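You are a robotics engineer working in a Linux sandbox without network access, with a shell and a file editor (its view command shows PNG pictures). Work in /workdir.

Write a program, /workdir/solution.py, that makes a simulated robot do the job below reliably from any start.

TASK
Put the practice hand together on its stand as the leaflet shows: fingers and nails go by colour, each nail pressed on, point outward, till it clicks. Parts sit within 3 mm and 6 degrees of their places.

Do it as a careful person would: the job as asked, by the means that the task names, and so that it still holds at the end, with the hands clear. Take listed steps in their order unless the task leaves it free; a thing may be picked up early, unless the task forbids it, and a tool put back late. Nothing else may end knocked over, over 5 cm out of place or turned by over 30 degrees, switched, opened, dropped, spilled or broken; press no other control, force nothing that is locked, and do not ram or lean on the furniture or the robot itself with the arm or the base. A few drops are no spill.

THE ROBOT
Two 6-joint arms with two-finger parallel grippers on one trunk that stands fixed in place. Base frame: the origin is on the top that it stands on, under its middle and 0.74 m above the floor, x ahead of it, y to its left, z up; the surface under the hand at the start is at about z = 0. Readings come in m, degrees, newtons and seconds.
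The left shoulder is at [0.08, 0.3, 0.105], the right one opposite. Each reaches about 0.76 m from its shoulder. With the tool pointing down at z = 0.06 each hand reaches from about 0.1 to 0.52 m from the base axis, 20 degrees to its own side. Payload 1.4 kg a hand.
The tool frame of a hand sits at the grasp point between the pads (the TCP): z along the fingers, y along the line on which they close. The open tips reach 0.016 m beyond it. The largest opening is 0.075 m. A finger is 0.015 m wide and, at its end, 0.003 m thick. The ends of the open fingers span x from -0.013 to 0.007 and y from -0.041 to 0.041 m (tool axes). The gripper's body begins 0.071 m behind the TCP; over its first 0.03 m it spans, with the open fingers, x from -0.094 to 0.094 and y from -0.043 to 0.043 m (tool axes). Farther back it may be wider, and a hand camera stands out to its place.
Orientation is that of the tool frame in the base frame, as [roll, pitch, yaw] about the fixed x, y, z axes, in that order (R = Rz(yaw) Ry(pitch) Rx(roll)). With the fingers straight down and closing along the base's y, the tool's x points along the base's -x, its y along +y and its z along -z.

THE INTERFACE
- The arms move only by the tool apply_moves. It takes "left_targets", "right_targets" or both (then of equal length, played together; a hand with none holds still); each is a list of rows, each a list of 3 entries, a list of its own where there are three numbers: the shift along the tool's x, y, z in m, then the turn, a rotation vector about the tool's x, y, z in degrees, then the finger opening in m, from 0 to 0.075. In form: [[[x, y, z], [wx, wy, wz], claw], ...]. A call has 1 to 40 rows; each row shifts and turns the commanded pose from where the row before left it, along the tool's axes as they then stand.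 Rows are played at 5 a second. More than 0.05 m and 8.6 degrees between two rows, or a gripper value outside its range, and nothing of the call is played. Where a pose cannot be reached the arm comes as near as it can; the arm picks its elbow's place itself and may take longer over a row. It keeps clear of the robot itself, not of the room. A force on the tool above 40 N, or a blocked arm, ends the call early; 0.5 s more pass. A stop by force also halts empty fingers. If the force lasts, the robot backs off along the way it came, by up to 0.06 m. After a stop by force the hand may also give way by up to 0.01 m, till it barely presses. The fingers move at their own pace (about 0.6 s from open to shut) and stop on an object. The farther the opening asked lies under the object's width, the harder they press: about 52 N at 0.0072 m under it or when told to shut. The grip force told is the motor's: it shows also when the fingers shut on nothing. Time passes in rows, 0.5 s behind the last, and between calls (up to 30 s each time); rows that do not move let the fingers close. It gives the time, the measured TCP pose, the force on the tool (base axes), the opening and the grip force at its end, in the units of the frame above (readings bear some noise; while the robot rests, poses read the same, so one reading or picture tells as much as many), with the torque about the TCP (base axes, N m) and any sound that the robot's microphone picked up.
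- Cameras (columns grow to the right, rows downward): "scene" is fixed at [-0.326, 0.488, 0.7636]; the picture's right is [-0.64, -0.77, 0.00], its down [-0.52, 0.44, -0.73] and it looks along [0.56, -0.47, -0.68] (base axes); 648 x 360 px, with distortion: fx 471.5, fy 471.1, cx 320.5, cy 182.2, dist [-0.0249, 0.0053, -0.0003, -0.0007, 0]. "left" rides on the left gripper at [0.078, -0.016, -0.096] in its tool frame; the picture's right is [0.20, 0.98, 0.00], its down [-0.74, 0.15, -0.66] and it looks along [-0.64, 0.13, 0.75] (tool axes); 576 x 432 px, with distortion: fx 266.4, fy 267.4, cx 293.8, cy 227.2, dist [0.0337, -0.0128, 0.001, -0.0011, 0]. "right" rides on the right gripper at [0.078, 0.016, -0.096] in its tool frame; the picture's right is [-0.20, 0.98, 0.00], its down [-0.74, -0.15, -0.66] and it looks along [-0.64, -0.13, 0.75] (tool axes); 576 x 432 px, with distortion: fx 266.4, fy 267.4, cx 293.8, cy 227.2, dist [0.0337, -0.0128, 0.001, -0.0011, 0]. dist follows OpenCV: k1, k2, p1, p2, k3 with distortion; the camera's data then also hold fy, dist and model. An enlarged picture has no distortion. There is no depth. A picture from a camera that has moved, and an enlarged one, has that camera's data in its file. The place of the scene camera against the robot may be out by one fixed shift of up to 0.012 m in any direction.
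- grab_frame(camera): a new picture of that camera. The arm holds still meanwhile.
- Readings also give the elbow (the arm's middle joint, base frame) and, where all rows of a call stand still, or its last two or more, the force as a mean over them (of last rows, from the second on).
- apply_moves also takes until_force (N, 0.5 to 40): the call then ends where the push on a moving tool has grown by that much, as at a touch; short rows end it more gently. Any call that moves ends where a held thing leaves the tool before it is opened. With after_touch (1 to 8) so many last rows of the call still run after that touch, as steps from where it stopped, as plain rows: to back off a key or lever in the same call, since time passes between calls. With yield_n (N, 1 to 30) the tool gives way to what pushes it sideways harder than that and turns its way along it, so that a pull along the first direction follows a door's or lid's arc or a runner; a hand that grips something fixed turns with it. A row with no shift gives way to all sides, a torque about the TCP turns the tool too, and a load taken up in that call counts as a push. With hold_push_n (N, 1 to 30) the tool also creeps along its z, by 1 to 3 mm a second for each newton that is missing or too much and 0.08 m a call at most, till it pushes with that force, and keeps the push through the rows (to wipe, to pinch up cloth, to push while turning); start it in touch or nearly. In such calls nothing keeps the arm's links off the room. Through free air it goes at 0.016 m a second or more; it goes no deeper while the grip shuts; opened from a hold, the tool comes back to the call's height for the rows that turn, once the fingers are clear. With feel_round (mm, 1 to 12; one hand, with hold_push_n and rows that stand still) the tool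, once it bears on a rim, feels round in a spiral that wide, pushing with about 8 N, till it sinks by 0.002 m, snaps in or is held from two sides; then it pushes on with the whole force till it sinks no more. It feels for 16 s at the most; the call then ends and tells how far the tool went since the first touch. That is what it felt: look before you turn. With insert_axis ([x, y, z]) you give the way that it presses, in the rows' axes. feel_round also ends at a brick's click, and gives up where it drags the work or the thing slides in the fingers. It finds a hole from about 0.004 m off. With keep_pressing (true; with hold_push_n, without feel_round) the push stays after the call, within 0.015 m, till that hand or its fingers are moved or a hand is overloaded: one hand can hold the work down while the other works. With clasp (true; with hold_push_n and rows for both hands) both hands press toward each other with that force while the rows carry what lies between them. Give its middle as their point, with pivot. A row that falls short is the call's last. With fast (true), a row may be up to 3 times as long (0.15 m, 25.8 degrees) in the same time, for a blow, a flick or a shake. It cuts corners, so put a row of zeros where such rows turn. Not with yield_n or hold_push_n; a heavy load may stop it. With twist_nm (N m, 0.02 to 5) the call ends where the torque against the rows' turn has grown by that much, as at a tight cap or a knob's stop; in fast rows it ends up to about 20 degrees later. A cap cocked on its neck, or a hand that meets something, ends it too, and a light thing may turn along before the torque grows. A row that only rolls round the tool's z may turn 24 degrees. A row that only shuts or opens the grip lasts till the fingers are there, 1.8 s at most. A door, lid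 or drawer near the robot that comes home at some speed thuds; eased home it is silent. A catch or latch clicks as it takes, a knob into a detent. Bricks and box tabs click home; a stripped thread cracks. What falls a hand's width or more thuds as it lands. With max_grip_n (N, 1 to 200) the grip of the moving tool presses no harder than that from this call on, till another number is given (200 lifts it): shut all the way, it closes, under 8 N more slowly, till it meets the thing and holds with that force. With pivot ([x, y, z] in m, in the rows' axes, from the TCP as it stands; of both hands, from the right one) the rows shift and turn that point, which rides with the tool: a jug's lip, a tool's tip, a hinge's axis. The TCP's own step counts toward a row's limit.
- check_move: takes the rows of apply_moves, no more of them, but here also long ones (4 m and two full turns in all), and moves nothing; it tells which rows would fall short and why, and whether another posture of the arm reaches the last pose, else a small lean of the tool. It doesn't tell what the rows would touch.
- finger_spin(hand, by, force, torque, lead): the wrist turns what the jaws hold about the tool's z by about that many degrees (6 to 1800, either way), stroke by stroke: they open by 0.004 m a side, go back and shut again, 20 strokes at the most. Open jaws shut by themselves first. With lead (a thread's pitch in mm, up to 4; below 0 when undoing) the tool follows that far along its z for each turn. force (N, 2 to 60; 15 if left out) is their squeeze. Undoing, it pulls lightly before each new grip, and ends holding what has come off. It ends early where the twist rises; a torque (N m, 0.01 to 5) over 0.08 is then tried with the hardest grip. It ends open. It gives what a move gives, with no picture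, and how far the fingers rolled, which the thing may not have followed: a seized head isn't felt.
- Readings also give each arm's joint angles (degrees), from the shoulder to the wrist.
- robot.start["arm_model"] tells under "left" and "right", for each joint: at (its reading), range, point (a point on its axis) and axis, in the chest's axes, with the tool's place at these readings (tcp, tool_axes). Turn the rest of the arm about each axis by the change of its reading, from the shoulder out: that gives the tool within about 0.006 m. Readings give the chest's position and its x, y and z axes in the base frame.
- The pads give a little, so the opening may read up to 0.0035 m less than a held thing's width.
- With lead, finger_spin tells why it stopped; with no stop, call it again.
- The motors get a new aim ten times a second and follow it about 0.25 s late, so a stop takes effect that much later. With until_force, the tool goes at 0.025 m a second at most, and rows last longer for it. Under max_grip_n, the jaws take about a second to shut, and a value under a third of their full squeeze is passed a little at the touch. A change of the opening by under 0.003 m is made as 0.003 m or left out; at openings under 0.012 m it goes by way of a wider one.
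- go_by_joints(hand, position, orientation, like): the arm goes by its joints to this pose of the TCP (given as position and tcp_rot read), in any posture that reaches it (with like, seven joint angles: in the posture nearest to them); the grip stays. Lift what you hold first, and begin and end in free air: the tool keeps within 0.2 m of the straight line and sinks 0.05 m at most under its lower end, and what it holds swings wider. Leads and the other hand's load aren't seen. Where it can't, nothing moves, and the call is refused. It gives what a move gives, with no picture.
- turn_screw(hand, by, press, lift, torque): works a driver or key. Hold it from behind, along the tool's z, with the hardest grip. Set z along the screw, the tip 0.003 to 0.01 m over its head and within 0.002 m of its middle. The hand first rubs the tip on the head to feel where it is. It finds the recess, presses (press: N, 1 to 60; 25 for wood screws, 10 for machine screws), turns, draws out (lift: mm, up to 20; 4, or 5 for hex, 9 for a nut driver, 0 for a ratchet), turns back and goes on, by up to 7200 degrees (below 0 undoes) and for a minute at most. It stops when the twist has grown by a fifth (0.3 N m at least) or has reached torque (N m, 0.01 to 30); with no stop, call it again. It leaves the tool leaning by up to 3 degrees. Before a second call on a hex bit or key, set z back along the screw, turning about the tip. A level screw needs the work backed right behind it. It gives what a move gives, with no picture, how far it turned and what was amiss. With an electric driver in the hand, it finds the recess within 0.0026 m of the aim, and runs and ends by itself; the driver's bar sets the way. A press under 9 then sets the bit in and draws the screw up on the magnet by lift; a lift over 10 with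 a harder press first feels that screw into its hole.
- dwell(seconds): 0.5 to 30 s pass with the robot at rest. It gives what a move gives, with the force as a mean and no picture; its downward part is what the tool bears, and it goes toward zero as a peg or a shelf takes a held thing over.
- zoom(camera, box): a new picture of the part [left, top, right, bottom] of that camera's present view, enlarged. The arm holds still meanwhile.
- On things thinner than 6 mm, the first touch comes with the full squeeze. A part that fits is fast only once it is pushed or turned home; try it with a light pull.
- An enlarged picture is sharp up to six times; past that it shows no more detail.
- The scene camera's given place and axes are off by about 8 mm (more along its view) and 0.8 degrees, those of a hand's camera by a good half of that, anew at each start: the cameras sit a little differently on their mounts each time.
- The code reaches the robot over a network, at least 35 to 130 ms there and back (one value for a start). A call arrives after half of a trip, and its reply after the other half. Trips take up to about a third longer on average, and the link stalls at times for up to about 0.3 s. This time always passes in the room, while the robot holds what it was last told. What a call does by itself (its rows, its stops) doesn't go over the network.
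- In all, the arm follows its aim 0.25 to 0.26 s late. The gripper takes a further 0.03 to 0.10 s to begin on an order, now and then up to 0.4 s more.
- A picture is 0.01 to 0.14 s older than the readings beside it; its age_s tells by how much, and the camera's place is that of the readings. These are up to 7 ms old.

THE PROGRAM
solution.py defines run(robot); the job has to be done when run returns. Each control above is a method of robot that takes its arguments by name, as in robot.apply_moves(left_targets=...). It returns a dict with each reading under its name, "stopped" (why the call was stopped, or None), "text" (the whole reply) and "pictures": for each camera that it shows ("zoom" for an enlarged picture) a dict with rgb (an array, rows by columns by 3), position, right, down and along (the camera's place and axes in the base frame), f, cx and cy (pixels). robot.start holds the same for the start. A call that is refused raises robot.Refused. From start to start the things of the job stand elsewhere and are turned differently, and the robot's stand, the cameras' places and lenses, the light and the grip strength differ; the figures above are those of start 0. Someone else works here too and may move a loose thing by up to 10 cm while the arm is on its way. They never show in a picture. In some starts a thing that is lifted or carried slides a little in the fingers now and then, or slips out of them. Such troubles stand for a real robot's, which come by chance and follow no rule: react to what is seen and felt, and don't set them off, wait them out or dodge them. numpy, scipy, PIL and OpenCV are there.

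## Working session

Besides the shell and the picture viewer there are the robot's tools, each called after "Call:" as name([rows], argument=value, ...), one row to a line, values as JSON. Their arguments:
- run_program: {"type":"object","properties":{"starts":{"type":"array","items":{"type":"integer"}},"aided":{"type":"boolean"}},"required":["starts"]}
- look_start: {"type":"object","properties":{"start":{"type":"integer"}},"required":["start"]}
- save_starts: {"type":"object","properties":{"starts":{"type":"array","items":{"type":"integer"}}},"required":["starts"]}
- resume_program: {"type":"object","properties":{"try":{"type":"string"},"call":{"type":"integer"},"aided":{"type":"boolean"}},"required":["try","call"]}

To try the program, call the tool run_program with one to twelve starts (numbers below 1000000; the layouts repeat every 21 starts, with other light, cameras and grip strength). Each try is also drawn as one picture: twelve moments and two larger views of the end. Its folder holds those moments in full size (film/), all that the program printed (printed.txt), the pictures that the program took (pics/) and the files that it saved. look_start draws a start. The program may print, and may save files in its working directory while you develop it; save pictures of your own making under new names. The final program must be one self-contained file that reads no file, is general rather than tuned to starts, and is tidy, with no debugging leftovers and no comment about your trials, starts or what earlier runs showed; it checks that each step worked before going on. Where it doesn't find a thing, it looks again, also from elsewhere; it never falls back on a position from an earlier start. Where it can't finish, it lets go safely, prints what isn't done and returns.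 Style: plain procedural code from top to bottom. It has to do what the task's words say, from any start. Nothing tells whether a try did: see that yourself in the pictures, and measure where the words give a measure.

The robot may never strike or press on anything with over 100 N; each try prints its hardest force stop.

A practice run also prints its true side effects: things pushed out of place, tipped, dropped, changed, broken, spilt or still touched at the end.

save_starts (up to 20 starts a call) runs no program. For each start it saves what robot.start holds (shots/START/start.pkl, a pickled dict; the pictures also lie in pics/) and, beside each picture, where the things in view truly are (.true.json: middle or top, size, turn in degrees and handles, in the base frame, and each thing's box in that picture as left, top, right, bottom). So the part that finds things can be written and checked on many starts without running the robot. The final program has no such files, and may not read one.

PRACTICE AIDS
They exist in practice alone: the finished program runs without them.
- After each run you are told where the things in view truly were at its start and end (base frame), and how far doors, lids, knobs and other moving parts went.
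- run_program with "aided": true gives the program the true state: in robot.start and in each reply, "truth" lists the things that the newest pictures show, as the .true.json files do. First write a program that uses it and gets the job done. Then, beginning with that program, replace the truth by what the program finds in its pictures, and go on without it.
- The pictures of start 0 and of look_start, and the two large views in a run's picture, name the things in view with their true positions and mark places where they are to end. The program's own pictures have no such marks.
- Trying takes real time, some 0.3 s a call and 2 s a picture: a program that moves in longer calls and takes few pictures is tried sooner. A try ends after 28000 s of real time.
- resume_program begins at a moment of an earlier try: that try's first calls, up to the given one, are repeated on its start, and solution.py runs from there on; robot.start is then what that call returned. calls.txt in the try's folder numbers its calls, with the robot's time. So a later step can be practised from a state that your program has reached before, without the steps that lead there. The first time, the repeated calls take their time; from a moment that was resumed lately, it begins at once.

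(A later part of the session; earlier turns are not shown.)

```bash
cd /workdir && cat src/75_finding.py src/70_room.py
```

```text
# ---------------------------------------------------------------- finding things

NAIL_AT_REST = shift(z=5.9 * MM) @ spin(X, -24 * DEG)
NAIL_AREA = 350 * MM ** 2
VIEW_NOISE = np.diag(spread(0.7, 0.7, 0.7, 0.4, 0.4, 0.4) ** 2)


def rests_of(body):
    """The ways in which a thing can lie on a level top, the usual one first."""
    rolls = {"nail": ((42, 5), (170, 6.2)), "finger": ((85, 8.6), (145, 14.5))}.get(body.kind, ())
    rolled = [shift(z=height * MM) @ spin(Y, side * roll * DEG) for roll, height in rolls for side in (-1, 1)]
    return [NAIL_AT_REST, shift(z=TAB_DEPTH * MM)] + rolled if body.kind == "nail" else [np.eye(4)] + rolled


def floors_under(job, point):
    """The heights of the level tops that a part round a point may lie on."""
    floors = [0.0]
    for body, height in ((job.stand, PLATE_TOP), (job.holder, HOLDER_TOP)):
        if body.pose is not None:
            outside = (np.abs(carry(inverse(body.pose), [point])[0]) - body.shape.corners.max(0))[:2].max()
            floors = floors * bool(outside > -0.015) + [height * MM] * bool(outside < 0.015)
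    return floors


def resting_poses(job, body, point, turn):
    """The poses in which a thing can lie over a point with its y axis turned by an angle."""
    floors = floors_under(job, point) if body.parent else [0.0]
    rests = [raised(rest, floor) for floor in floors for rest in rests_of(body)]
    if body.kind == "nail" and HOLDER_TOP * MM in floors:
        rests.append(shift(z=POST_TOP * MM))
    return shift(*point[:2]) @ spin(Z, turn) @ np.array(rests)


def settle(job, body):
    """Take in that a thing which was seen in its seat, or lying as usual on a top, is borne by it."""
    if body.seated:
        learn(job, body.parent, body, body.seat, HANDLING[body.kind].fit)
        return
    rests = resting_poses(job, body, body.pose[:3, 3], heading(body.pose))
    misses = length((step_between(body.pose, rests) / spread(1, 1, 4, *[13 if body.kind == "nail" else 4] * 2, 1))[:, 2:5])
    rest = rests[misses.argmin()]
    if misses.min() < 1:
        tilt = 5 if body.kind == "nail" or rest[Z, Z] < 0.9 else 0.2
        learn(job, job.trunk, body, rest, certainty(np.inf, np.inf, 0.2 + tilt / 10, tilt, tilt, np.inf))


def guesses_at(job, view, body, pose):
    """The ways in which a thing can lie so as to show where it was spotted."""
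    turns = heading(pose) + np.pi * np.arange(2 if body.kind in ("stand", "holder", "nail") else 1)
    if body is job.stand and job.palm.seated:
        turns = turns[np.cos(turns - heading(body.pose)) > 0]
    poses = np.vstack([resting_poses(job, body, pose[:3, 3], turn) for turn in turns])
    middle, *others = carry(np.vstack([[pose], poses]), body.shape.probes[0].points).mean(1)
    sight = middle - view.pose[:3, 3]
    poses[:, :3, 3] += middle - others + np.outer((others - middle)[:, Z] / min(sight[Z], -0.03), sight)
    return list(poses)


def fit_views(job, views, body, pose, spreads):
    """Fit a guess at a body's pose to one view after another. Its score is the mean quality of the fits."""
    covariance, score, fit = np.diag(spreads ** 2), 0.0, None
    for view in views:
        axes = block_diag(*[view.pose[:3, :3]] * 2)
        fit = fit_outline(job, view, body, inverse(view.pose) @ pose, axes.T @ covariance @ axes + VIEW_NOISE)
        if fit:
            information = tempered(fit)
            information = axes @ np.linalg.solve(np.eye(6) + information @ VIEW_NOISE, information) @ axes.T
            gain = covariance @ np.linalg.solve(np.eye(6) + information @ covariance, information)
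            pose = nudged(pose, gain @ step_between(pose, view.pose @ fit.seen))
            covariance = covariance - gain @ covariance
            score += (fit.quality - 0.005 * fit.surprise ** 2) / len(views)
    sound = bool(fit) and fit.match > 0.55 and fit.count > 0.2 * sum(part.count for part in body.shape.marks)
    return Record(pose=pose, score=score, fit=fit, sound=sound)


def best_of(guesses):
    """The best guess, with its lead over those that are turned much otherwise."""
    best = max(guesses, key=lambda guess: guess.score)
    rivals = [guess.score for guess in guesses if length(step_between(best.pose, guess.pose)[3:]) > 25 * DEG]
    best.lead = best.score - max(rivals, default=0)
    return best


def evidence_in(job, view, body, middle):
    """A smaller copy of a view that tells for each pixel what it counts for a nail's shell, or its tab, to lie there."""
    small = Record(pose=view.pose, focal=view.focal / 3, centre=(view.centre - 1) / 3, size=view.size // 3)
    colour, table = (cv2.resize(view.signs[sort], small.size.tolist(), interpolation=cv2.INTER_AREA)
                     for sort in (body.colour, "table"))
    eye, rays = view.pose[:3, 3], rays_of(small, np.moveaxis(np.indices(small.size), 0, -1).swapaxes(0, 1))
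    shows = in_sight(job, eye, eye + length(middle - eye) * rays.reshape(-1, 3), [body] + [arm.jaws for arm in job.arms])
    share = (shows.reshape(colour.shape) | (colour > 0)) * (length(middle - eye) / small.focal) ** 2 / NAIL_AREA
    small.worths = np.array([np.maximum(colour, 0.5 * colour), -0.7 * (colour + np.maximum(table, 0))]) * share
    return small


def coverage(evidence, body, poses):
    """How well a nail's shell and tab, drawn at each of some poses, cover what the views show of them."""
    scores = np.zeros(len(poses))
    for small in evidence:
        before_camera = inverse(small.pose) @ poses
        outlines = [(16 * project(small, carry(before_camera, part))).astype(np.int32) for part in body.shape.parts]
        for k, pose in enumerate(before_camera):
            canvas = np.full(small.worths.shape[1:], 2, np.uint8)
            for part in (0, 1) if pose[:3, Z] @ pose[:3, 3] > 0 else (1, 0):
                cv2.fillConvexPoly(canvas, cv2.convexHull(outlines[part][k]), part, cv2.LINE_8, 4)
            scores[k] += small.worths[0][canvas == 0].sum() + small.worths[1][canvas == 1].sum()
    return scores / len(evidence)


def ray_to_nail(view, body):
    """The direction in which a view shows the middle of a nail's patch of colour."""
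    pixels = np.argwhere(view.signs[body.colour] > 0.5)[:, ::-1]
    sight = view.spotted[:3, 3] - view.pose[:3, 3]
    pixels = pixels[length(np.cross(rays_of(view, pixels), sight)) < 0.022]
    return rays_of(view, np.array(cv2.minAreaRect(pixels.astype(np.float32))[0]))


def fit_nail(job, views, body):
    """A nail may lie anyhow, so try it in all attitudes where the views' lines of sight to it cross."""
    across = np.array([np.eye(3) - np.outer(ray, ray) for ray in (ray_to_nail(view, body) for view in views)])
    middle = np.linalg.lstsq(np.vstack(across), np.hstack([each @ view.pose[:3, 3] for each, view in zip(across, views)]), None)[0]
    evidence = [evidence_in(job, view, body, middle) for view in views]
    turns, pitches, rolls = combinations(np.arange(0, 360, 30), (-24, 0, 24), np.arange(0, 360, 45))
    poses = shift(*middle) @ spin(Z, turns * DEG) @ spin(X, pitches * DEG) @ spin(Y, rolls * DEG) @ shift(z=-3 * MM)
    poses = poses[np.argsort(-coverage(evidence, body, poses))[:24]]
    for share in np.geomspace(1, 0.3, 6):
        steps = job.random.normal(0, share, (len(poses), 8, 6)) * spread(1.5, 1.5, 1.5, 8, 8, 6) * (np.arange(8) > 0)[:, None]
        trials = nudged(poses[:, None], steps)
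        scores = coverage(evidence, body, trials.reshape(-1, 4, 4)).reshape(len(poses), -1)
        poses = trials[np.arange(len(poses)), scores.argmax(1)]
    guesses, spreads = [], spread(2, 2, 2, 9, 9, 8)
    for pose in poses[np.argsort(-scores.max(1))[:8]]:
        guess = fit_views(job, views, body, fit_views(job, views, body, pose, spreads).pose, spreads)
        guess.score += 2 * coverage(evidence, body, guess.pose[None])[0]
        guesses.append(guess)
    return best_of(guesses)


def adopt(job, view, body, guess, spreads):
    """Take a fitted guess for a thing's pose. What sits on the thing is taken to have gone along with it."""
    assume(job, body, guess.pose, spreads)
    if body.parent is None:
        body.pose = resting_poses(job, body, guess.pose[:3, 3], heading(guess.pose))[0]
    learn(job, view.camera, body, guess.fit.seen, tempered(guess.fit))
    view.pose = place_of(view.camera)
    for part in family_of(job, body)[1:]:
        if length(offset_of(part)[:3]) > 4 * MM:
            rebase(job, part, lambda changes: place_of(part.parent, changes) @ part.seat, spread(1, 1, 0.3, 1, 1, 3))
            part.seen = False


def glimpse(job, view, signs, body):
    """Look all over a wide view for a thing, and note where it lies if it shows better than it did before."""
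    pose, score = spot(job, view, signs, body)
    if score > max(0.7 if body.kind == "nail" else 0.3, body.likeness - 0.1):
        spreads = spread(3, 3, 0.5, 1, 1, 4) * (1 + 5 * radius_of(body))
        guess = best_of([fit_views(job, [view], body, start, spreads) for start in guesses_at(job, view, body, pose) if start[Z, Z] > 0.9])
        say('glimpse', body.name, '%.2f' % score, guess.sound, guess.fit and '%.2f %d' % (guess.fit.match, guess.fit.count), euler(guess.pose))
        if guess.sound or guess.fit and (body.kind == "nail" or body.parent and score > 0.6):
            adopt(job, view, body, guess, spread(50, 50, 3, 3, 3, 10) if body.parent else spread(50, 50, 0.3, 0.3, 0.3, 10))
            body.likeness = score
            if guess.sound and body.kind != "nail":
                map_free_space(job, body)
    if score > 0.4 and body.parent:
        rub_out(view, signs, body, pose)


def survey(job, view):
    """Learn from the things that a wide view shows where they were expected, and look all over it for the others."""
    signs = signs_in(job, view)
    map_table(job, view, signs)
    for body in job.things:
        if body.hand:
            continue
        sure = body.seen or body.likeness and body.kind != "nail"
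        if not (sure and observe(job, view, body)):
            if body.pose is not None and likeness(view, signs, body.shape.probes[:1], body.pose) < -0.5:
                body.seen, body.likeness = False, 0.0
            if not body.seen and (not body.seated or body is job.palm):
                glimpse(job, view, signs, body)
        if body.pose is not None:
            rub_out(view, signs, body, body.pose)


def go_to_look(job, points, distance, used, steepness):
    """Bring the better placed hand's camera to look at points from a new side. A hand with a load is preferred."""
    def cost(arm):
        away = length(points.mean(0) - arm.foot)
        return abs(away - 0.35) + 0.2 * tool_pose(arm)[Z, 3] - (arm.load is not None)

    for farther in (1, 1.8):
        for arm in sorted(job.arms, key=cost):
            park(job, other_arm(job, arm))
            direction = take_vantage(job, arm, points, farther * distance, used, steepness)
            if direction is not None:
                used.append(direction)
                return arm.camera
    raise Setback("neither hand can look there")


def sight_of(job, camera, body, pose, margin):
    """An enlarged view of where a thing is thought to be, with its signs and with where the thing was spotted in it."""
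    view = view_of(job, camera, carry(pose, body.shape.corners), margin)
    view.signs = signs_in(job, view)
    for other in job.things:
        if other is not body and other.pose is not None:
            rub_out(view, view.signs, other, place_of(other))
    view.spotted, score = spot(job, view, view.signs, body, 6 * (body.kind == "palm"))
    view.shows = score > 0.4
    return view


def pins_show(view, pose):
    """Whether the heads of both pins show where a pose of the stand has them. Only they tell which way it faces."""
    rings = np.array([[ring(PIN_MIDDLE[X], PIN_MIDDLE[Y] + at, PIN_TOP, radius) for at in HOLES] for radius in (1.5, 9)])
    pixels = pixels_of(view, carry(pose, rings * MM))
    heads, around = np.median(sample(view.image, pixels).mean(-1), -1)
    return within(view, pixels).all() and (heads > 1.15 * around).all()


def examine(job, body):
    """Go near where a thing is thought to be, and look at it from new sides until it is clear how it lies."""
    is_nail, pose, used, views, poses = body.kind == "nail", body.pose, [], [], [body.pose]
    if body.parent and body.parent.pose is not None and length(offset_of(body)[:3]) < 0.03:
        poses.append(seat_of(body))
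    for left in (3, 2, 1, 0):
        camera = go_to_look(job, carry(pose, body.shape.corners), 0.17 + radius_of(body), used, (45 if is_nail else 55) * DEG)
        doubt = 0 if views else doubt_of(job, camera, body)
        view = sight_of(job, camera, body, pose, 0.02 + 2 * doubt)
        if view.shows and doubt > radius_of(body) / 3:
            view = sight_of(job, camera, body, view.spotted, 0.02)
        if not view.shows and (is_nail or not body.seated):
            if left < 3 and not views:
                return False
            continue
        views.append(view)
        if is_nail and len(views) == 1:
            pose = view.spotted
            continue
        if is_nail:
            guess = fit_nail(job, views, body)
            clear = guess.sound and guess.score > 1.1 and guess.lead > 0.06 * left
        else:
            poses += guesses_at(job, view, body, view.spotted) + [view.spotted] if view.shows else []
            spreads = spread(2, 2, 2, 7, 7, 6) if body.parent else spread(2, 2, 0.2, 0.5, 0.5, 3)
            guesses = [fit_views(job, views[-2:], body, start, spreads) for start in poses[:2] + poses[:1:-1][:12]]
            told = [each for each in guesses if body is not job.stand or job.palm.seated or pins_show(view, each.pose)]
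            guess = best_of(told or guesses)
            clear = guess.sound and (len(views) > 1 or guess.fit.match > 0.75) and (bool(told) or left == 0)
        say('examine', body.name, clear, '%.2f lead %.2f' % (guess.score, guess.lead), euler(guess.pose), tr(body))
        show(job, view, body, guess)
        pose = guess.pose
        if clear:
            adopt(job, view, body, guess, spread(4, 4, 3, 3, 3, 4) if body.parent else spread(10, 10, 0.3, 0.3, 0.3, 5))
            body.seen, body.likeness, body.seated = True, 1.0, in_seat(body)
            look_round(job, camera, body)
            settle(job, body)
            map_free_space(job, body)
            return True
    return False


def look_round(job, camera, body):
    """Look also at the things that lie close enough to a loose part to be in the jaws' way."""
    for other in job.things if body.parent and not body.seated else ():
        if other is not body and other.pose is not None and not other.hand:
            if gap_to_solids(other.shape.solids, carry(inverse(other.pose), corners_of(body))).min() < 0.02:
                look_at(job, camera, other)


def search(job, last_place):
    """Survey one wide view after another: round the last known place, from the scene camera, and from all over."""
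    places, used = map_points(0.05).reshape(-1, 3), []
    reach = np.min([length(places - arm.foot) for arm in job.arms], 0)
    places = places[(reach < 0.65) & (reach > 0.12) & (places[:, X] > 0.05)]
    promise = np.exp(-length(places - (places.mean(0) if last_place is None else last_place)) / 0.25)
    for turn in range(10):
        if turn % 5 == (last_place is not None):
            for arm in job.arms:
                park(job, arm)
            survey(job, wide_view(job, job.scene, 3))
        else:
            target = places[(promise * (job.table[cells_of(places, FINE)] + 0.1)).argmax()]
            promise *= 1 - 0.9 * np.exp(-(length(places - target) / 0.2) ** 2)
            try:
                camera = go_to_look(job, target[None], 0.33 if job.known[cells_of(target, FINE)] else 0.5, used, 65 * DEG)
            except Setback:
                continue
            survey(job, wide_view(job, camera, 2))
        yield


def find(job, body):
    """See a thing from near, searching for it if it is not where it was."""
    if body.likeness and examine(job, body):
        return
    if body.seated:
        body.parent.seen = False
        find(job, body.parent)
        if examine(job, body):
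            return
    body.likeness, body.seated = 0.0, False
    for _ in search(job, None if body.pose is None else body.pose[:3, 3]):
        if body.likeness and examine(job, body):
            return
        body.likeness = 0.0
    raise Setback(f"the {body.name} is nowhere to be seen")


# ---------------------------------------------------------------- room to move

MAP_CORNER = np.array([-0.3, -0.9])
MAP_SIZE = np.array([1.3, 1.7])
FINE, COARSE = 2 * MM, 10 * MM
TRAVEL_GAP = 0.018
UNKNOWN_HEIGHT = 0.27


def cells_of(points, cell):
    """The map cells under points, as a pair of index arrays."""
    index = ((points[..., :2] - MAP_CORNER) / cell).astype(np.int32)
    return tuple(np.clip(index[..., axis], 0, round(MAP_SIZE[axis] / cell) - 1) for axis in (X, Y))


def map_points(cell):
    """The middles of all map cells, on the table."""
    xs, ys = (MAP_CORNER[axis] + (np.arange(round(MAP_SIZE[axis] / cell)) + 0.5) * cell for axis in (X, Y))
    return np.stack(np.broadcast_arrays(xs[:, None], ys, 0.0), -1)


def disc(radius):
    """Squared distances from the middle, in cells, and which of them lie within a radius."""
    steps = np.arange(-int(radius), int(radius) + 1)
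    squares = steps[:, None] ** 2 + steps ** 2
    return squares, (squares <= radius ** 2).astype(np.uint8)


def height_map(job, ignored):
    """How high the known things stand over each fine cell."""
    points = map_points(FINE)
    heights = np.zeros(points.shape[:2], np.float32)
    for body in job.bodies:
        if body.shape is None or body.pose is None or body.hand or any(body is other for other in ignored):
            continue
        for faces, corners in zip(body.shape.solids, body.shape.parts):
            rows, columns = cells_of(carry(body.pose, corners), FINE)
            patch = np.s_[rows.min():rows.max() + 1, columns.min():columns.max() + 1]
            planes = faces @ inverse(body.pose)
            levels = -(points[patch] @ planes[:, :3].T + planes[:, 3]) / (planes[:, Z] + 1e-9)
            top, bottom = levels[..., planes[:, Z] > -1e-9].min(-1), levels[..., planes[:, Z] <= -1e-9].max(-1)
            heights[patch] = np.maximum(heights[patch], np.where(top >= bottom, top, 0))
    return heights


def survey_room(job, ignored=()):
    """Height maps that the jaws, the gripper's body and the middles of the links have to stay above.

    The wary ones keep more distance from tall things.
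    """
    heights = np.maximum(height_map(job, ignored), np.where(job.known, 0, UNKNOWN_HEIGHT).astype(np.float32))
    step = round(COARSE / FINE)
    squares, reach = disc(LINK_RADIUS / COARSE)
    bulge = np.sqrt(np.maximum(LINK_RADIUS ** 2 - squares * COARSE ** 2, 0))
    jaws = cv2.dilate(heights, disc(1)[1])
    room = Record(heights=heights, jaws=np.where(jaws > 0, jaws, -3 * MM), body=[], links=[])
    for level in (heights, np.maximum(heights, cv2.dilate(heights * (heights > 0.04), disc(0.02 / FINE)[1]))):
        room.body.append(cv2.dilate(level, disc(4)[1]) + 3 * MM)
        coarse = level.reshape(len(level) // step, step, -1, step).max((1, 3))
        room.links.append(grey_dilation(coarse, footprint=reach, structure=bulge))
    return room


def arm_balls(arm, q):
    """Middles of balls that cover an arm at read joint angles, and its tool's pose.

    Of the balls, the first three lie next to the shoulder and the last three cover the gripper.
    """
    shoulder, elbow, _, neck, tool = true_links(arm, q)
    balls = [carry(shoulder, [(0, 0, z) for z in np.linspace(0, UPPER_ARM, 7)]),
             carry(elbow, [(x, 0, FOREARM[1]) for x in np.linspace(0.03, FOREARM[0], 5)]),
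             carry(neck, [(-0.03, 0, 0.03), (0, 0, 0.045), (0, 0, 0), (0.04, 0, 0)]),
             carry(tool, [(-0.06, 0, -0.08), (0.07, 0, -0.095), (-0.02, 0, -0.045)])]
    return np.concatenate(balls, -2), tool


def clearance(room, arm, q, opening, cargo=None, wide=False):
    """How far an arm at read joint angles (n x 6) stays from things and itself: plainly, and warily (2 x n).

    Cargo is points in the tool frame. With wide, the jaws keep as far away as the gripper's body.
    """
    balls, tool = arm_balls(arm, q)
    jaws = jaw_points(opening) if cargo is None else np.vstack([jaw_points(opening), cargo])
    tests = [(balls[:, 3:-3], room.links, COARSE), (carry(tool, GRIPPER_POINTS), room.body, FINE),
             (carry(tool, jaws), room.body if wide else [room.jaws] * 2, FINE)]
    tests = [(points[..., Z], maps, cells_of(points, cell)) for points, maps, cell in tests]
    gaps = np.min([[(levels - heights[cells]).min(-1) for heights in maps] for levels, maps, cells in tests], 0)
    from_upper_arm = length(balls[:, -3:, None] - balls[:, None, :5]).min((1, 2)) - 1.8 * LINK_RADIUS
    from_other_shoulder = length((balls - arm.foot * (1, -1, 1))[..., :2]).min(-1) - 2.7 * LINK_RADIUS
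    return np.minimum(gaps, np.minimum(from_upper_arm, from_other_shoulder))


def other_arm(job, arm):
    return next(each for each in job.arms if each is not arm)


def travel_gaps(job, room, arm, q):
    """How far an arm at read joint angles (n x 6) stays from things and from the other arm (2 x n)."""
    other = other_arm(job, arm)
    apart = length(arm_balls(arm, q)[0][:, :, None] - arm_balls(other, other.q)[0]).min((1, 2)) - 2.6 * LINK_RADIUS
    cargo = None if arm.load is None else carry(arm.load.pose, arm.load.shape.points)
    return np.minimum(apart, clearance(room, arm, q, max(arm.opening, arm.grip), cargo, True))


def plan_travel(job, arm, goal):
    """Read joint angles to sweep through, so as to reach a goal without touching anything; or None."""
    room, ends = survey_room(job), np.array([arm.q, goal])
    end_tips, end_gaps = links(arm.base, ends)[-1][:, :3, 3], travel_gaps(job, room, arm, ends)

    def open_way(start, end):
        """The gap may shrink toward the two ends of the whole way, as far as it is small there."""
        q = np.linspace(start, end, int(np.abs(end - start).max() / (1.5 * DEG)) + 3)
        away = length(links(arm.base, q)[-1][:, None, :3, 3] - end_tips)
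        needed = np.minimum((end_gaps[..., None, :] + 0.15 * away).min(-1) - 2 * MM, TRAVEL_GAP)
        needed[1] = np.where(((away < 0.08) & (end_gaps[1] < end_gaps[0])).any(-1), -1, needed[1])
        return bool((travel_gaps(job, room, arm, q) > needed).all())

    if open_way(*ends):
        return [goal]
    count = 1000
    stops = arm.q + job.random.choice([0, 0, 0.25, 0.5, 0.75, 1, 1], (count, 1)) * (goal - arm.q)
    stops += job.random.uniform(0, 1, (count, 1)) ** 2 * (0, 1, 1, 1, 0, 0) * (PERCH - stops)
    stops += job.random.normal(0, 12 * DEG, (count, 6)) * job.random.uniform(0, 1.5, (count, 1))
    stops = stops[(joint_room(stops) > 0) & (travel_gaps(job, room, arm, stops)[0] > TRAVEL_GAP)]
    trees = [[[end]] for end in ends]
    for stop in stops[np.argsort(effort(stops - arm.q) + effort(stops - goal))[:400]]:
        joins = []
        for tree in trees:
            nearest = sorted(tree[1:], key=lambda way: effort(way[-1] - stop))[:2]
            joins.append(next((way for way in tree[:1] + nearest if open_way(way[-1], stop)), None))
            tree += [joins[-1] + [stop]] if joins[-1] else []
        if all(joins):
            return joins[0][1:] + [stop] + joins[1][::-1]
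    return None


def effort(turns):
    return length(turns * (1, 1.5, 1, 0.6, 0.5, 0.3))


def pass_through(job, arm, stops):
    if arm.adrift:
        renew_aim(job, arm)
    follow(job, arm, np.vstack([sweep(arm, start, end) for start, end in zip([arm.q] + stops, stops)]))


def travel(job, arm, goal):
    """Go to read joint angles through free air."""
    stops = plan_travel(job, arm, goal)
    if stops is None:
        raise Setback(f"the {arm.side} arm finds no free way")
    pass_through(job, arm, stops)


def parking(arm):
    """Drawn up and turned a little outward, away from the other arm's work."""
    return PERCH + (np.sign(arm.foot[Y]) * 25 * DEG, 0, 0, 0, 0, 0)


def park(job, arm):
    if arm.load is None and np.abs(arm.q - parking(arm)).max() > 3 * DEG:
        travel(job, arm, parking(arm))


def take_vantage(job, arm, points, distance, used=(), steepness=50 * DEG):
    """Go to where an arm's camera sees points from about a distance and from none of the used directions."""
    count, middle, room = 5000, points.mean(0), survey_room(job)
    turns, tilts, leans, across, up, away = job.random.uniform(
        (-np.pi, -1.2, -1.1, -0.4, -0.6, 0.8), (np.pi, 0.6, 1.1, 0.4, -0.25, 1.6), (count, 6)).T
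    axes = spin(Z, turns) @ DOWN @ spin(Y, tilts) @ spin(X, leans)
    sights = unit(np.c_[across, up, np.ones(count)]) * (away * distance)[:, None]
    tools = shift(*(middle - carry(axes @ arm.camera.pose, sights[:, None])[:, 0]).T) @ axes
    q = readings_for(arm, tools)
    usable = joint_room(q) > 0
    usable[usable] = travel_gaps(job, room, arm, q[usable])[1] > 0.03
    q, away, eyes = q[usable], away[usable], (tools[usable] @ arm.camera.pose)[:, :3, 3]
    directions = unit(eyes - middle)
    costs = 0.3 * effort(q - arm.q) + 2 * np.abs(away - 1) + 2 * np.abs(np.arcsin(directions[:, Z]) - steepness)
    costs += sum(3 * np.exp(-(length(directions - direction) / 0.6) ** 2) for direction in used)
    for k in np.argsort(costs)[:30]:
        stops = in_sight(job, eyes[k], middle + [(0, 0, 0.03)], [arm.jaws]).all() and plan_travel(job, arm, q[k])
        if stops:
            pass_through(job, arm, stops)
            return directions[k]
    return None
```

```bash
cd /workdir && cat src/20_shapes.py src/80_planning.py
```

```text
# ---------------------------------------------------------------- shapes
# Sizes in this section are in mm. A shape has solids, for sight lines and clearance; marks, which
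# are convex outlines that show in a picture as a step of a known tone; and probes, which are groups
# of points at which a sort of surface has to show (1) or must not show (-1).

COLOURS = ("red", "yellow", "green", "blue", "purple")
TONES = {"red": (2, -1, -1), "yellow": (1, 1, -2), "green": (-3, 2, 1), "blue": (-1, 0, 1),
         "purple": (1, -2, 1), "skin": (3, -1, -2), "dark": (-1, -1, -1), "bright": (1, 1, 1)}

PLATE_TOP = 12
PIN_TOP = 29
HOLDER_TOP = 5
POST_TOP = 20
PIN_MIDDLE = (8.5, -40.0)
HOLES = (-19.1, 19.1)
PALM_TOP = 21.1
WRIST_WIDTH = 47.9
DOTS = {"red": (-33.14, -1.46, 20.35), "yellow": (-26.42, 42.51, 20.1), "green": (-8.06, 47.89, 21.9),
        "blue": (10.03, 45.22, 21.9), "purple": (26.14, 35.76, 20.65)}
SOCKETS = {"red": (-45.2, 4.97, 62.2), "yellow": (-31.77, 55.55, 22.2), "green": (-9.13, 61.6, 4.5),
           "blue": (13.03, 58.64, -12.8), "purple": (33.43, 47.48, -32.0)}
PALM_PINCHES = ((0, -62, 0, 45), (-21.4, 62.5, 13, 14), (2.3, 64, -4, 14), (24.7, 56.5, -22, 14),
                (-40.5, 53, 12, 5), (40.3, 45, -18, 4), (-50, -0.5, 52, 5), (-43.5, 14.5, 62, 6))
SOCKET_RADIUS = 6.9
SOCKET_MOUTH = 9.6
SLOT_PLACES = {"red": 46.0, "yellow": 66.1, "green": 75.3, "blue": 68.25, "purple": 52.0}
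FINGER_WIDTHS = {"red": 17.8, "yellow": 17.3, "green": 17.3, "blue": 17.15, "purple": 16.4}
BED_TOP = 9.15
NAIL_TOP = 6.3
TAB_MIDDLE = -3.5
TAB_DEPTH = 5.8
TAB_WIDTH = 3
# The leaflet's panels: the middle of each, and its half sides.
PANELS = np.array([[(-134.3, 191.3), (41.6, -8.4), (13.1, 38.8)], [(-0.4, 188.1), (39, -7.7), (12.4, 36.4)],
                   [(133.7, 191), (42.3, -8.3), (12.8, 39.1)], [(-134.4, 58.8), (41.9, -8.3), (12.9, 38.9)],
                   [(-0.3, 71.1), (47.8, -9.2), (15.2, 45.3)], [(134, 64.5), (44.4, 0), (0, 52.3)]])


def mark(corners, sort, count, noise=0.1, keep=None):
    return Record(corners=np.asarray(corners, float) * MM, sort=sort, tone=unit(np.array(TONES[sort], float)),
                  count=count, noise=noise * MM, keep=keep)


def border(half_x, half_y, z, shares=(-0.85, -0.3, 0.3, 0.85)):
    """Points along the sides of a level rectangle."""
    shares = np.array(shares)
    return np.vstack([box(half_x * shares, (-half_y, half_y), (z,)), box((-half_x, half_x), half_y * shares, (z,))])


def shape(solids, marks, probes=()):
    parts = [np.asarray(part, float) * MM for part in solids]
    corners = np.vstack(parts)
    size = length(np.ptp(corners, axis=0))
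    filled = np.vstack([start + share * (part - start) for part in parts for start in part[::max(len(part) // 6, 1)]
                        for share in (0.25, 0.5, 0.75, 1)])
    filled = filled[np.argsort(filled[:, Z], kind="stable")]
    spaced = np.unique(np.round(filled / (size / 9)), axis=0, return_index=True)[1]
    probes = [Record(sort=sort, sign=sign, points=np.asarray(points, float) * MM) for sort, sign, points in probes]
    return Record(solids=[solid(part) for part in solids], parts=parts, marks=marks, probes=probes,
                  corners=corners[ConvexHull(corners).vertices], points=filled[spaced])


def middle_of(body):
    return (body.shape.corners.min(0) + body.shape.corners.max(0)) / 2


def radius_of(body):
    return length(body.shape.corners - middle_of(body)).max()


def stand_shape():
    rim = np.vstack([ring(x, y, 0, 20) for x in (-87.5, 87.5) for y in (-106.5, 106.5)])
    plate = prism(rim, 0, PLATE_TOP - 0.5)
    x, y = PIN_MIDDLE
    pins = [box((x - 3.5, x + 3.5), (y + at - 3.5, y + at + 3.5), (PLATE_TOP, PIN_TOP - 2)) for at in HOLES]
    heads = [np.vstack([ring(x, y + at, PIN_TOP, 2.6), ring(x, y + at, PIN_TOP - 1.5, 4)]) for at in HOLES]
    return shape([plate] + pins, [mark(plate, "dark", 200, 0.6)] + [mark(head, "bright", 16, 0.3) for head in heads],
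                 [("dark", 1, np.vstack([border(99, 118, PLATE_TOP), border(80, 100, PLATE_TOP)])),
                  ("dark", -1, np.vstack([border(118, 137, 6), border(135, 155, 6)]))])


def holder_shape():
    plate = box((-110, 110), (-22, 22), (0, HOLDER_TOP))
    places = [(x, TAB_MIDDLE, 0) for x in range(-88, 89, 44)]
    posts = [box((-4.5, 4.5), (-7.5, 7.5), (HOLDER_TOP, POST_TOP)) + place for place in places]
    slots = [mark(box((-1.95, 1.95), (-4.75, 4.75), (POST_TOP,)) + place, "dark", 10, 0.5) for place in places]
    return shape([plate] + posts, [mark(plate, "bright", 80, 0.6)] + slots,
                 [("bright", 1, border(104, 16, HOLDER_TOP)), ("table", 1, np.vstack([border(117, 29, 2), border(126, 38, 2)]))])


def leaflet_shape():
    """A card that leans back on a foot, with its print toward -y."""
    card = [(x, y, z) for x in (-210, 210) for y, z in ((-96.5, 0), (96.5, 0), (54.5, 261.5), (58, 265))]

    def printed(panels, points):
        flat = (np.c_[np.ones(len(points)), points[:, :2]] @ PANELS[list(panels)]).reshape(-1, 2)
        return carry(shift(0, -96.5) @ spin(X, 60 * DEG), np.pad(flat, ((0, 0), (0, 1))))

    return shape([card], [mark(printed([k], border(1, 1, 0)), "dark", 24, 1.5) for k in range(6)],
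                 [("dark", 1, printed((0, 4, 5), border(0.85, 0.85, 0, (-0.9, 0.9)))),
                  ("dark", -1, printed(range(6), border(1.2, 1.15, 0, (-0.6, 0.6))))])


def trunk_shape():
    """The robot's post, and the foot and plate of each arm."""
    post = [prism(ring(0, 0, 0, 50), 0, 900)]
    feet = [prism(ring(60, y, 0, 45), 0, 110) for y in (-300, 300)]
    plates = [box((20, 100), (y - 102, y + 102), (0, 20)) for y in (-300, 300)]
    return shape(post + feet + plates, [])


def palm_shape(width=WRIST_WIDTH):
    """The palm is soft: it is as much narrower as its wrist is squeezed."""
    wrist = box((-22.3, 22.3), (-74.5, -30), (0, 18))
    back = prism([(23, -33), (34, -21), (42, 50), (32, 57), (18, 65), (9, 68), (-5, 69), (-15, 68), (-30, 64), (-41, 59),
                  (-44, 46), (-42, 22), (-23, -33)], 0, 18)
    heel = prism([(-23, -33), (-56, 0), (-56, 5), (-51, 15), (-42, 20), (0, 0)], 0, 18)
    squeeze = (min(width / WRIST_WIDTH, 1), 1, 1)
    dots = [mark(ring(*DOTS[colour], 4.06) * squeeze, colour, 16) for colour in COLOURS]
    holes = [mark(ring(0, y, PALM_TOP, 4.5) * squeeze, "dark", 16, 0.2) for y in HOLES]
    inside = np.vstack([box((-14, 14), (-66, -45, -20), (18,)), box((-22, -8, 10, 24), (2, 28), (20,))])
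    outside = prism([(0, -88), (-36, -68), (36, -68), (-38, -45), (38, -45), (-58, -18), (50, -15), (54, 15), (56, 45),
                     (-58, 38), (-45, 74), (0, 83), (38, 72)], 9, 9)
    return shape([part * squeeze for part in (wrist, back, heel)], dots + holes,
                 [("skin", 1, inside), ("skin", -1, outside), ("skin", -1, list(DOTS.values()))])


def finger_section(y, width, top, insets):
    levels = (0, 0.08, 0.25, 0.5, 0.7, 0.85, 0.95, 1)
    return [(side * (width / 2 - inset), y, level * top) for level, inset in zip(levels, insets) for side in (-1, 1)]


def finger_shape(colour, nail_pose=None):
    """The origin lies under the ball's middle, with y toward the tip. A nail that has clicked on is part of it."""
    slot = SLOT_PLACES[colour]
    levels = ((0, 5.2), (2, 5.75), (5, 6.1), (8, 6.25), (10, 6.35), (12, 6.2), (14, 5.4), (15.3, 3.6), (16, 0.5))
    ball = np.vstack([ring(0, 0, z, radius, 24) for z, radius in levels])
    neck = box((-4.1, 4.1), (4, 16), (0, 12))
    rounded, flat = (2.2, 1, 0.2, 0, 0.33, 1.3, 2.95, 4.85), (1.8, 1.15, 0.4, 0, 0, 0, 0.13, 2.05)
    body = finger_section(16, FINGER_WIDTHS[colour], 15.35, rounded) + finger_section(slot - 10.5, 16.9, 15.35, rounded)
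    nose = ((-10.5, 16.05), (3, 16.1), (7, 15.05), (9.5, 12.5), (11.1, 5.65))
    tip = [corner for y, width in nose for corner in finger_section(slot + y, width, BED_TOP, flat)]
    solids = [ball, neck, body, tip]
    marks = [mark(ball, colour, 32, 0.15, lambda at: at[:, Y] < 3.5 * MM),
             mark(body, "skin", 40, 0.25, lambda at: np.abs(at[:, Y] / MM - (slot + 5.5) / 2) < (slot - 30) / 2),
             mark(tip, "skin", 40, 0.15, lambda at: at[:, Y] > (slot - 9) * MM)]
    coloured, skin = [ring(0, 0, 8, 3, 5), (0, 9, 6)], [box((-4, 4), np.linspace(22, slot - 12, 3), (8,))]
    beside = [box((-17, 17), np.linspace(18, slot + 5, 4), (7,)), box((-4, 4), (-12, slot + 21), (6,))]
    if nail_pose is None:
        marks.append(mark(box((-1.95, 1.95), (slot - 4.75, slot + 4.75), (BED_TOP - 0.3,)), "dark", 28))
        skin.append(box((-5, 5), (slot + 5,), (6,)))
    else:
        solids.append(carry(nail_pose, nail_shell(9, 7) * MM) / MM)
        marks.append(mark(carry(nail_pose, nail_shell(19, 13) * MM) / MM, colour, 72, 0.2))
        coloured.append(box((-3, 3), (slot, slot + 8), (12,)))
    return shape(solids, marks, [(colour, 1, np.vstack(coloured)), ("skin", 1, np.vstack(skin)), ("skin", -1, np.vstack(beside))])


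def nail_shell(steps, arcs):
    """Points on a nail's shell. The origin is the middle of its rim, with y toward the point."""
    stations = (0, 0.04, 0.12, 0.3, 0.55, 0.75, 0.9, 1)
    half_widths = (2.32, 5.04, 6.94, 7.65, 7.67, 7.01, 5.47, 2.65)
    heights = (2.7, 4.91, 5.96, 6.37, 6.06, 5.73, 4.97, 2.97)
    along = (1 - np.cos(np.linspace(0, np.pi, steps)))[:, None] / 2
    around = np.linspace(-np.pi / 2, np.pi / 2, arcs)
    x = PchipInterpolator(stations, half_widths)(along) * np.sin(around)
    z = PchipInterpolator(stations, heights)(along) * np.abs(np.cos(around)) ** 0.65
    return np.stack(np.broadcast_arrays(x, 27.7 * (along - 0.5), z), -1).reshape(-1, 3)


def nail_shape(colour):
    tab = box((-TAB_WIDTH / 2, TAB_WIDTH / 2), (TAB_MIDDLE - 4.2, TAB_MIDDLE + 4.2), (-TAB_DEPTH, 2))
    return shape([nail_shell(9, 7), tab], [mark(nail_shell(19, 13), colour, 72, 0.12)],
                 [(colour, 1, np.vstack([ring(0, 0, 3, 1, 10) * (size, 2.1 * size, 1) for size in (2.5, 5)])),
                  (colour, -1, np.vstack([ring(0, 0, 3, 1, 12) * (size, size + 6.5, 1) for size in (11, 16)]))])


def seat_on_stand():
    return shift(PIN_MIDDLE[X] * MM, PIN_MIDDLE[Y] * MM, PLATE_TOP * MM)


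def seat_on_palm(colour):
    x, y, angle = SOCKETS[colour]
    return shift(x * MM, y * MM) @ spin(Z, angle * DEG)


def seat_on_finger(colour):
    return shift(0, (SLOT_PLACES[colour] - TAB_MIDDLE) * MM, BED_TOP * MM)


# A jaw's outline in the tool frame, as x, distance from its inner face, and z: down the outer
# edge on the camera's side, round the tip, and back up the slanted edge.
JAW_OUTLINE = np.array([(7.77, 15.38, -34), (7.48, 10.52, -22), (7.24, 7.13, -13.25), (6.93, 5.52, -3),
                        (7.07, 2.33, 13.96), (6, 0, 14.47), (-5.2, -0.19, 13.74), (-26.9, 0.54, -11),
                        (-48.35, 2.11, -35)])
JAW_SLICES = ((14.3, -5, 2.3), (-3, -20, 5.5), (-13, -29, 7.2), (-34, -48, 15.4), (-71, -80, 24))
JAW_FRONT = 7.2
TIP = np.array([0, 0, 15.5]) * MM
WIDE_OPEN = 0.075
HOUSING = box((-94, 6), (-43, 43), (-130, -71))
GRIPPER_POINTS = np.vstack([box(np.linspace(-94, 6, 7), np.linspace(-45, 45, 7), (-71,)),
                            box((-94, -69, -44, -19, 6), (-45, -22, 0, 22, 45), (-105,)),
                            box((30, 55), (-20, 0, 20), (-110,)), box((68, 91), (-34, -17, 0, 17, 34), (-82,)),
                            box((108,), (-34, -17, 0, 17, 34), (-101, -115)), box((112,), (-17, 17), (-140,))]) * MM


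def jaw_solids(opening):
    """The gripper's housing, and each jaw as a stack of wedges."""
    return [solid(HOUSING)] + [solid([(x, side * (opening / 2 / MM + y), z) for z, back, thick in pair
                                      for x in (back, JAW_FRONT) for y in (0, thick)])
                               for side in (-1, 1) for pair in zip(JAW_SLICES, JAW_SLICES[1:])]


def jaw_points(opening):
    """Points round both jaws, closest together at their ends."""
    depths, backs, thicknesses = np.array(JAW_SLICES[::-1], float).T
    levels = ((TIP[Z] / MM, 4), (11.5, 2), (7, 3), (2, 2), (-4, 3), (-12, 2), (-22, 3), (-34, 2), (-52, 3))
    jaw = np.array([(x, y, z) for z, count in levels for x in np.linspace(np.interp(z, depths, backs), JAW_FRONT, count)
                    for y in (0, np.interp(z, depths, thicknesses))]) * MM + np.multiply.outer(opening, [(0, 0.5, 0)])
    return np.concatenate([jaw, jaw * (1, -1, 1)], -2)



# ---------------------------------------------------------------- choosing grasps
# Few grasps reach both where a part lies and its seat. Where none does, the part is put down on a
# free spot and taken anew, by either hand. Costs count in such steps.

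STANDOFF = 0.06
PAD = np.array([1.1, 0, 9.5]) * MM
# By kind: the part's width, its weight and the jaws' squeeze in N; how far it is lifted, how high it
# hovers before it is seated, how far it may then be rolled, the point of it that goes in first,
# and how closely its seat holds it.
HANDLING = {
    "palm": Record(width=0.046, weight=1.4, squeeze=30, rise=0.03, hover=0.0235, roll=6 * DEG, key=(0, 0, 0),
                   fit=certainty(0.6, 0.6, 0.15, 0.15, 0.15, 1)),
    "finger": Record(width=0.017, weight=0.1, squeeze=30, rise=0.03, hover=0.025, roll=16 * DEG, key=(0, 0, 0),
                     fit=certainty(0.7, 0.7, 0.15, 0.3, 0.5, np.inf)),
    "nail": Record(width=0.015, weight=0.0, squeeze=50, rise=0.024, hover=0.0093, roll=2.5 * DEG,
                   key=(0, TAB_MIDDLE * MM, -TAB_DEPTH * MM), fit=certainty(0.5, 0.7, 2, 3, 3, 4))}


def opening_for(width):
    return 1.28 * width + 7 * MM


def jaw_poses(turns, tilts, leans, width):
    """Tool poses round a thing of some width at the origin, with the jaws' lowest corner level with it.

    A tilt is about the closing line and lifts the camera; a lean is across it and lifts one jaw.
    """
    depth = 6 * MM * (np.cos(tilts) + np.abs(np.sin(tilts)))
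    height = np.abs(np.sin(leans)) * width / 2
    return shift(z=height) @ spin(Z, turns) @ spin(X, leans) @ shift(z=depth) @ DOWN @ spin(Y, tilts) @ shift(*-PAD)


def grasps_of(body):
    """Tool poses in a part's frame that take it across its width, and what each costs for its lean."""
    if body.kind == "palm":
        places, most_tilt, most_lean = (-45, -54, -62), 36, 0
    elif body.kind == "finger":
        places, most_tilt, most_lean = (0.55 * SLOT_PLACES[body.colour] + 3,), 36, 32
    else:
        places, most_tilt, most_lean = (-2.5,), 54, 24
    places, turns, tilts, leans = combinations(places, (-90, 90), np.arange(-most_tilt, most_tilt + 1, 9),
                                               np.arange(-most_lean, most_lean + 1, 8))
    floors = np.minimum(0.8 - 0.2 * np.abs(leans), -0.4) - np.abs(tilts) / 60 if body.kind == "nail" else 2.5
    tools = shift(0, places * MM, floors * MM) @ jaw_poses(turns * DEG, tilts * DEG, leans * DEG, HANDLING[body.kind].width)
    gripper = carry(tools, np.vstack([jaw_points(HANDLING[body.kind].width + 5 * MM), GRIPPER_POINTS]))
    fits = (gap_to_solids(body.shape.solids, gripper) > 0).all(-1) | (body.kind != "palm")
    costs = (0.4 * np.abs(leans / 8) ** 3 if body.kind == "nail" else (leans / 20) ** 2) + np.abs(places - places[0]) / 60
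    return Record(tools=tools[fits], costs=costs[fits])


def strain(room, arm, body, tools, reserve=0.0, shut=False):
    """What it costs an arm to work on a part at tool poses: endless where it is out of reach or blocked.

    It costs more near poses at which the arm has had a setback.
    """
    flat, handling = tools.reshape(-1, 4, 4), HANDLING[body.kind]
    q = readings_for(arm, np.stack([flat, raised(flat, handling.rise)]))
    spare = joint_room(q).min(0) + reserve
    gaps, opening = np.full((2, len(flat)), -1.0), arm.gape if arm.load is body else opening_for(handling.width)
    for index in np.array_split(np.flatnonzero(spare > 0), len(flat) // 4000 + 1):
        gaps[:, index] = clearance(room, arm, q[0, index], 0.0 if shut else opening) + reserve / DEG * MM
    costs = np.exp(-np.abs(spare) / (3 * DEG)) + 0.5 * np.exp(-np.abs(gaps[0]) / (1.5 * MM)) + (gaps[1] < 0)
    costs += 0.3 * ((np.arcsin(flat[:, Z, X]) - 8 * DEG) / (40 * DEG)) ** 4
    for failure in arm.failures:
        costs += np.exp(-(length(flat[:, :3, 3] - failure[:3, 3]) / 0.03) ** 2 - ((flat - failure)[:, :3, :3] ** 2).sum((1, 2)) / 0.2)
    return np.where(gaps[0] > 0, costs, np.inf).reshape(tools.shape[:-2])


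def seat_of(body):
    return place_of(body.parent) @ body.seat


def seats_for(body):
    """The seat on the parent, also rolled a little either way, and what each roll costs."""
    handling, shares = HANDLING[body.kind], np.linspace(-1, 1, 5)
    key = shift(*handling.key)
    return body.seat @ key @ spin(Y, shares * handling.roll) @ inverse(key), 1.2 * shares ** 2


def seat_costs(room, arm, body, grasps, reserve=0.0):
    """What it costs an arm to seat a part that it holds by any of some grasps (seats x grasps).

    The camera should see the palm's or the finger's seat. How a nail lies in the jaws shows only from low down,
    and best from behind it.
    """
    seats, costs = seats_for(body)
    tools = (place_of(body.parent) @ seats)[:, None] @ grasps
    tilts, leans = np.arcsin(grasps[:, Z, X]), np.arcsin(grasps[:, Z, Y])
    in_front = grasps[:, Y, X] > 0
    if body.kind == "nail":
        blind = 0.6 * (np.maximum(tilts / DEG + np.where(in_front, 9, -4), 0) / 9) ** 2
        awkward = (tilts / (32 * DEG)) ** 2 + (leans / (18 * DEG)) ** 4
    else:
        blind = 0.4 * (in_front != (body.kind == "palm"))
        awkward = 0.3 * (((tilts - 5 * DEG) / (28 * DEG)) ** 2 + (leans / (20 * DEG)) ** 4)
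    return costs[:, None] + blind + awkward + strain(room, arm, body, tools, reserve)


def family_of(job, body):
    """A body and all that sits on it."""
    return [body] + [each for part in job.things if part.parent is body and part.seated for each in family_of(job, part)]


def free_spots(job, room, body, count):
    """Poses in which a part could lie on bare table, well away from all else."""
    crowded = cv2.dilate((room.heights > 0).astype(np.uint8), disc(0.016 / FINE)[1])
    crowded |= cv2.distanceTransform(job.table.astype(np.uint8), cv2.DIST_L2, 5) * FINE < 0.05
    crowded |= cv2.distanceTransform((room.heights < 0.04).astype(np.uint8), cv2.DIST_L2, 5) * FINE < 0.07
    places = map_points(FINE)[crowded == 0]
    places = places[np.min([length(places - arm.foot) for arm in job.arms], 0) < 0.55]
    places = places[job.random.integers(len(places), size=6 * count)]
    spots = shift(*places.T) @ spin(Z, job.random.uniform(-np.pi, np.pi, len(places))) @ rests_of(body)[0]
    return spots[crowded[cells_of(carry(spots, body.shape.points), FINE)].max(-1) == 0][:count]


def plan_for(job, body):
    """What it costs to finish a part from each grasp of each arm, and from each of some free spots."""
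    grasps, family = grasps_of(body), family_of(job, body)
    room, seat_room = survey_room(job, family), survey_room(job, family + [body.parent] * (body.kind == "nail"))
    spots = free_spots(job, room, body, 60000 // len(grasps.tools))[:600]
    held = np.array([seat_costs(seat_room, arm, body, grasps.tools).min(0) for arm in job.arms])
    at_spots = np.stack([strain(room, arm, body, spots[:, None] @ grasps.tools) for arm in job.arms], 1)
    for _ in range(3):
        lying = np.sort((at_spots + grasps.costs + held).reshape(len(spots), -1), 1)[:, :2].mean(1) + 1
        held = np.minimum(held, (at_spots + lying[:, None, None]).min(0))
    return Record(room=room, seat_room=seat_room, grasps=grasps.tools, spots=spots, held=held + grasps.costs, lying=lying)


def ways_down(plan, body):
    """Poses in which a held part could be put down, as it usually lies or else rolled, and what each then costs."""
    rolls = np.arange(-165, 181, 15) if body.kind != "palm" else np.zeros(0)
    rolled = spin(Y, rolls * DEG)
    rests = np.vstack([rests_of(body)[:1], raised(rolled, -carry(rolled, body.shape.corners)[..., Z].min(-1))])
    poses = (plan.spots @ inverse(rests[0]))[:, None] @ rests
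    costs = np.minimum(plan.lying, 50 * length(plan.spots[:, :3, 3]))[:, None] + np.r_[0, 1.5 + np.abs(rolls) / 5]
    return poses.reshape(-1, 4, 4), costs.ravel()


def cheapest(job, costs, grasps):
    """The arm and the grasp with the least cost."""
    which, grasp = np.unravel_index(costs.argmin(), costs.shape)
    if not np.isfinite(costs[which, grasp]):
        raise Setback("neither arm can reach")
    return job.arms[which], grasps[grasp]
```

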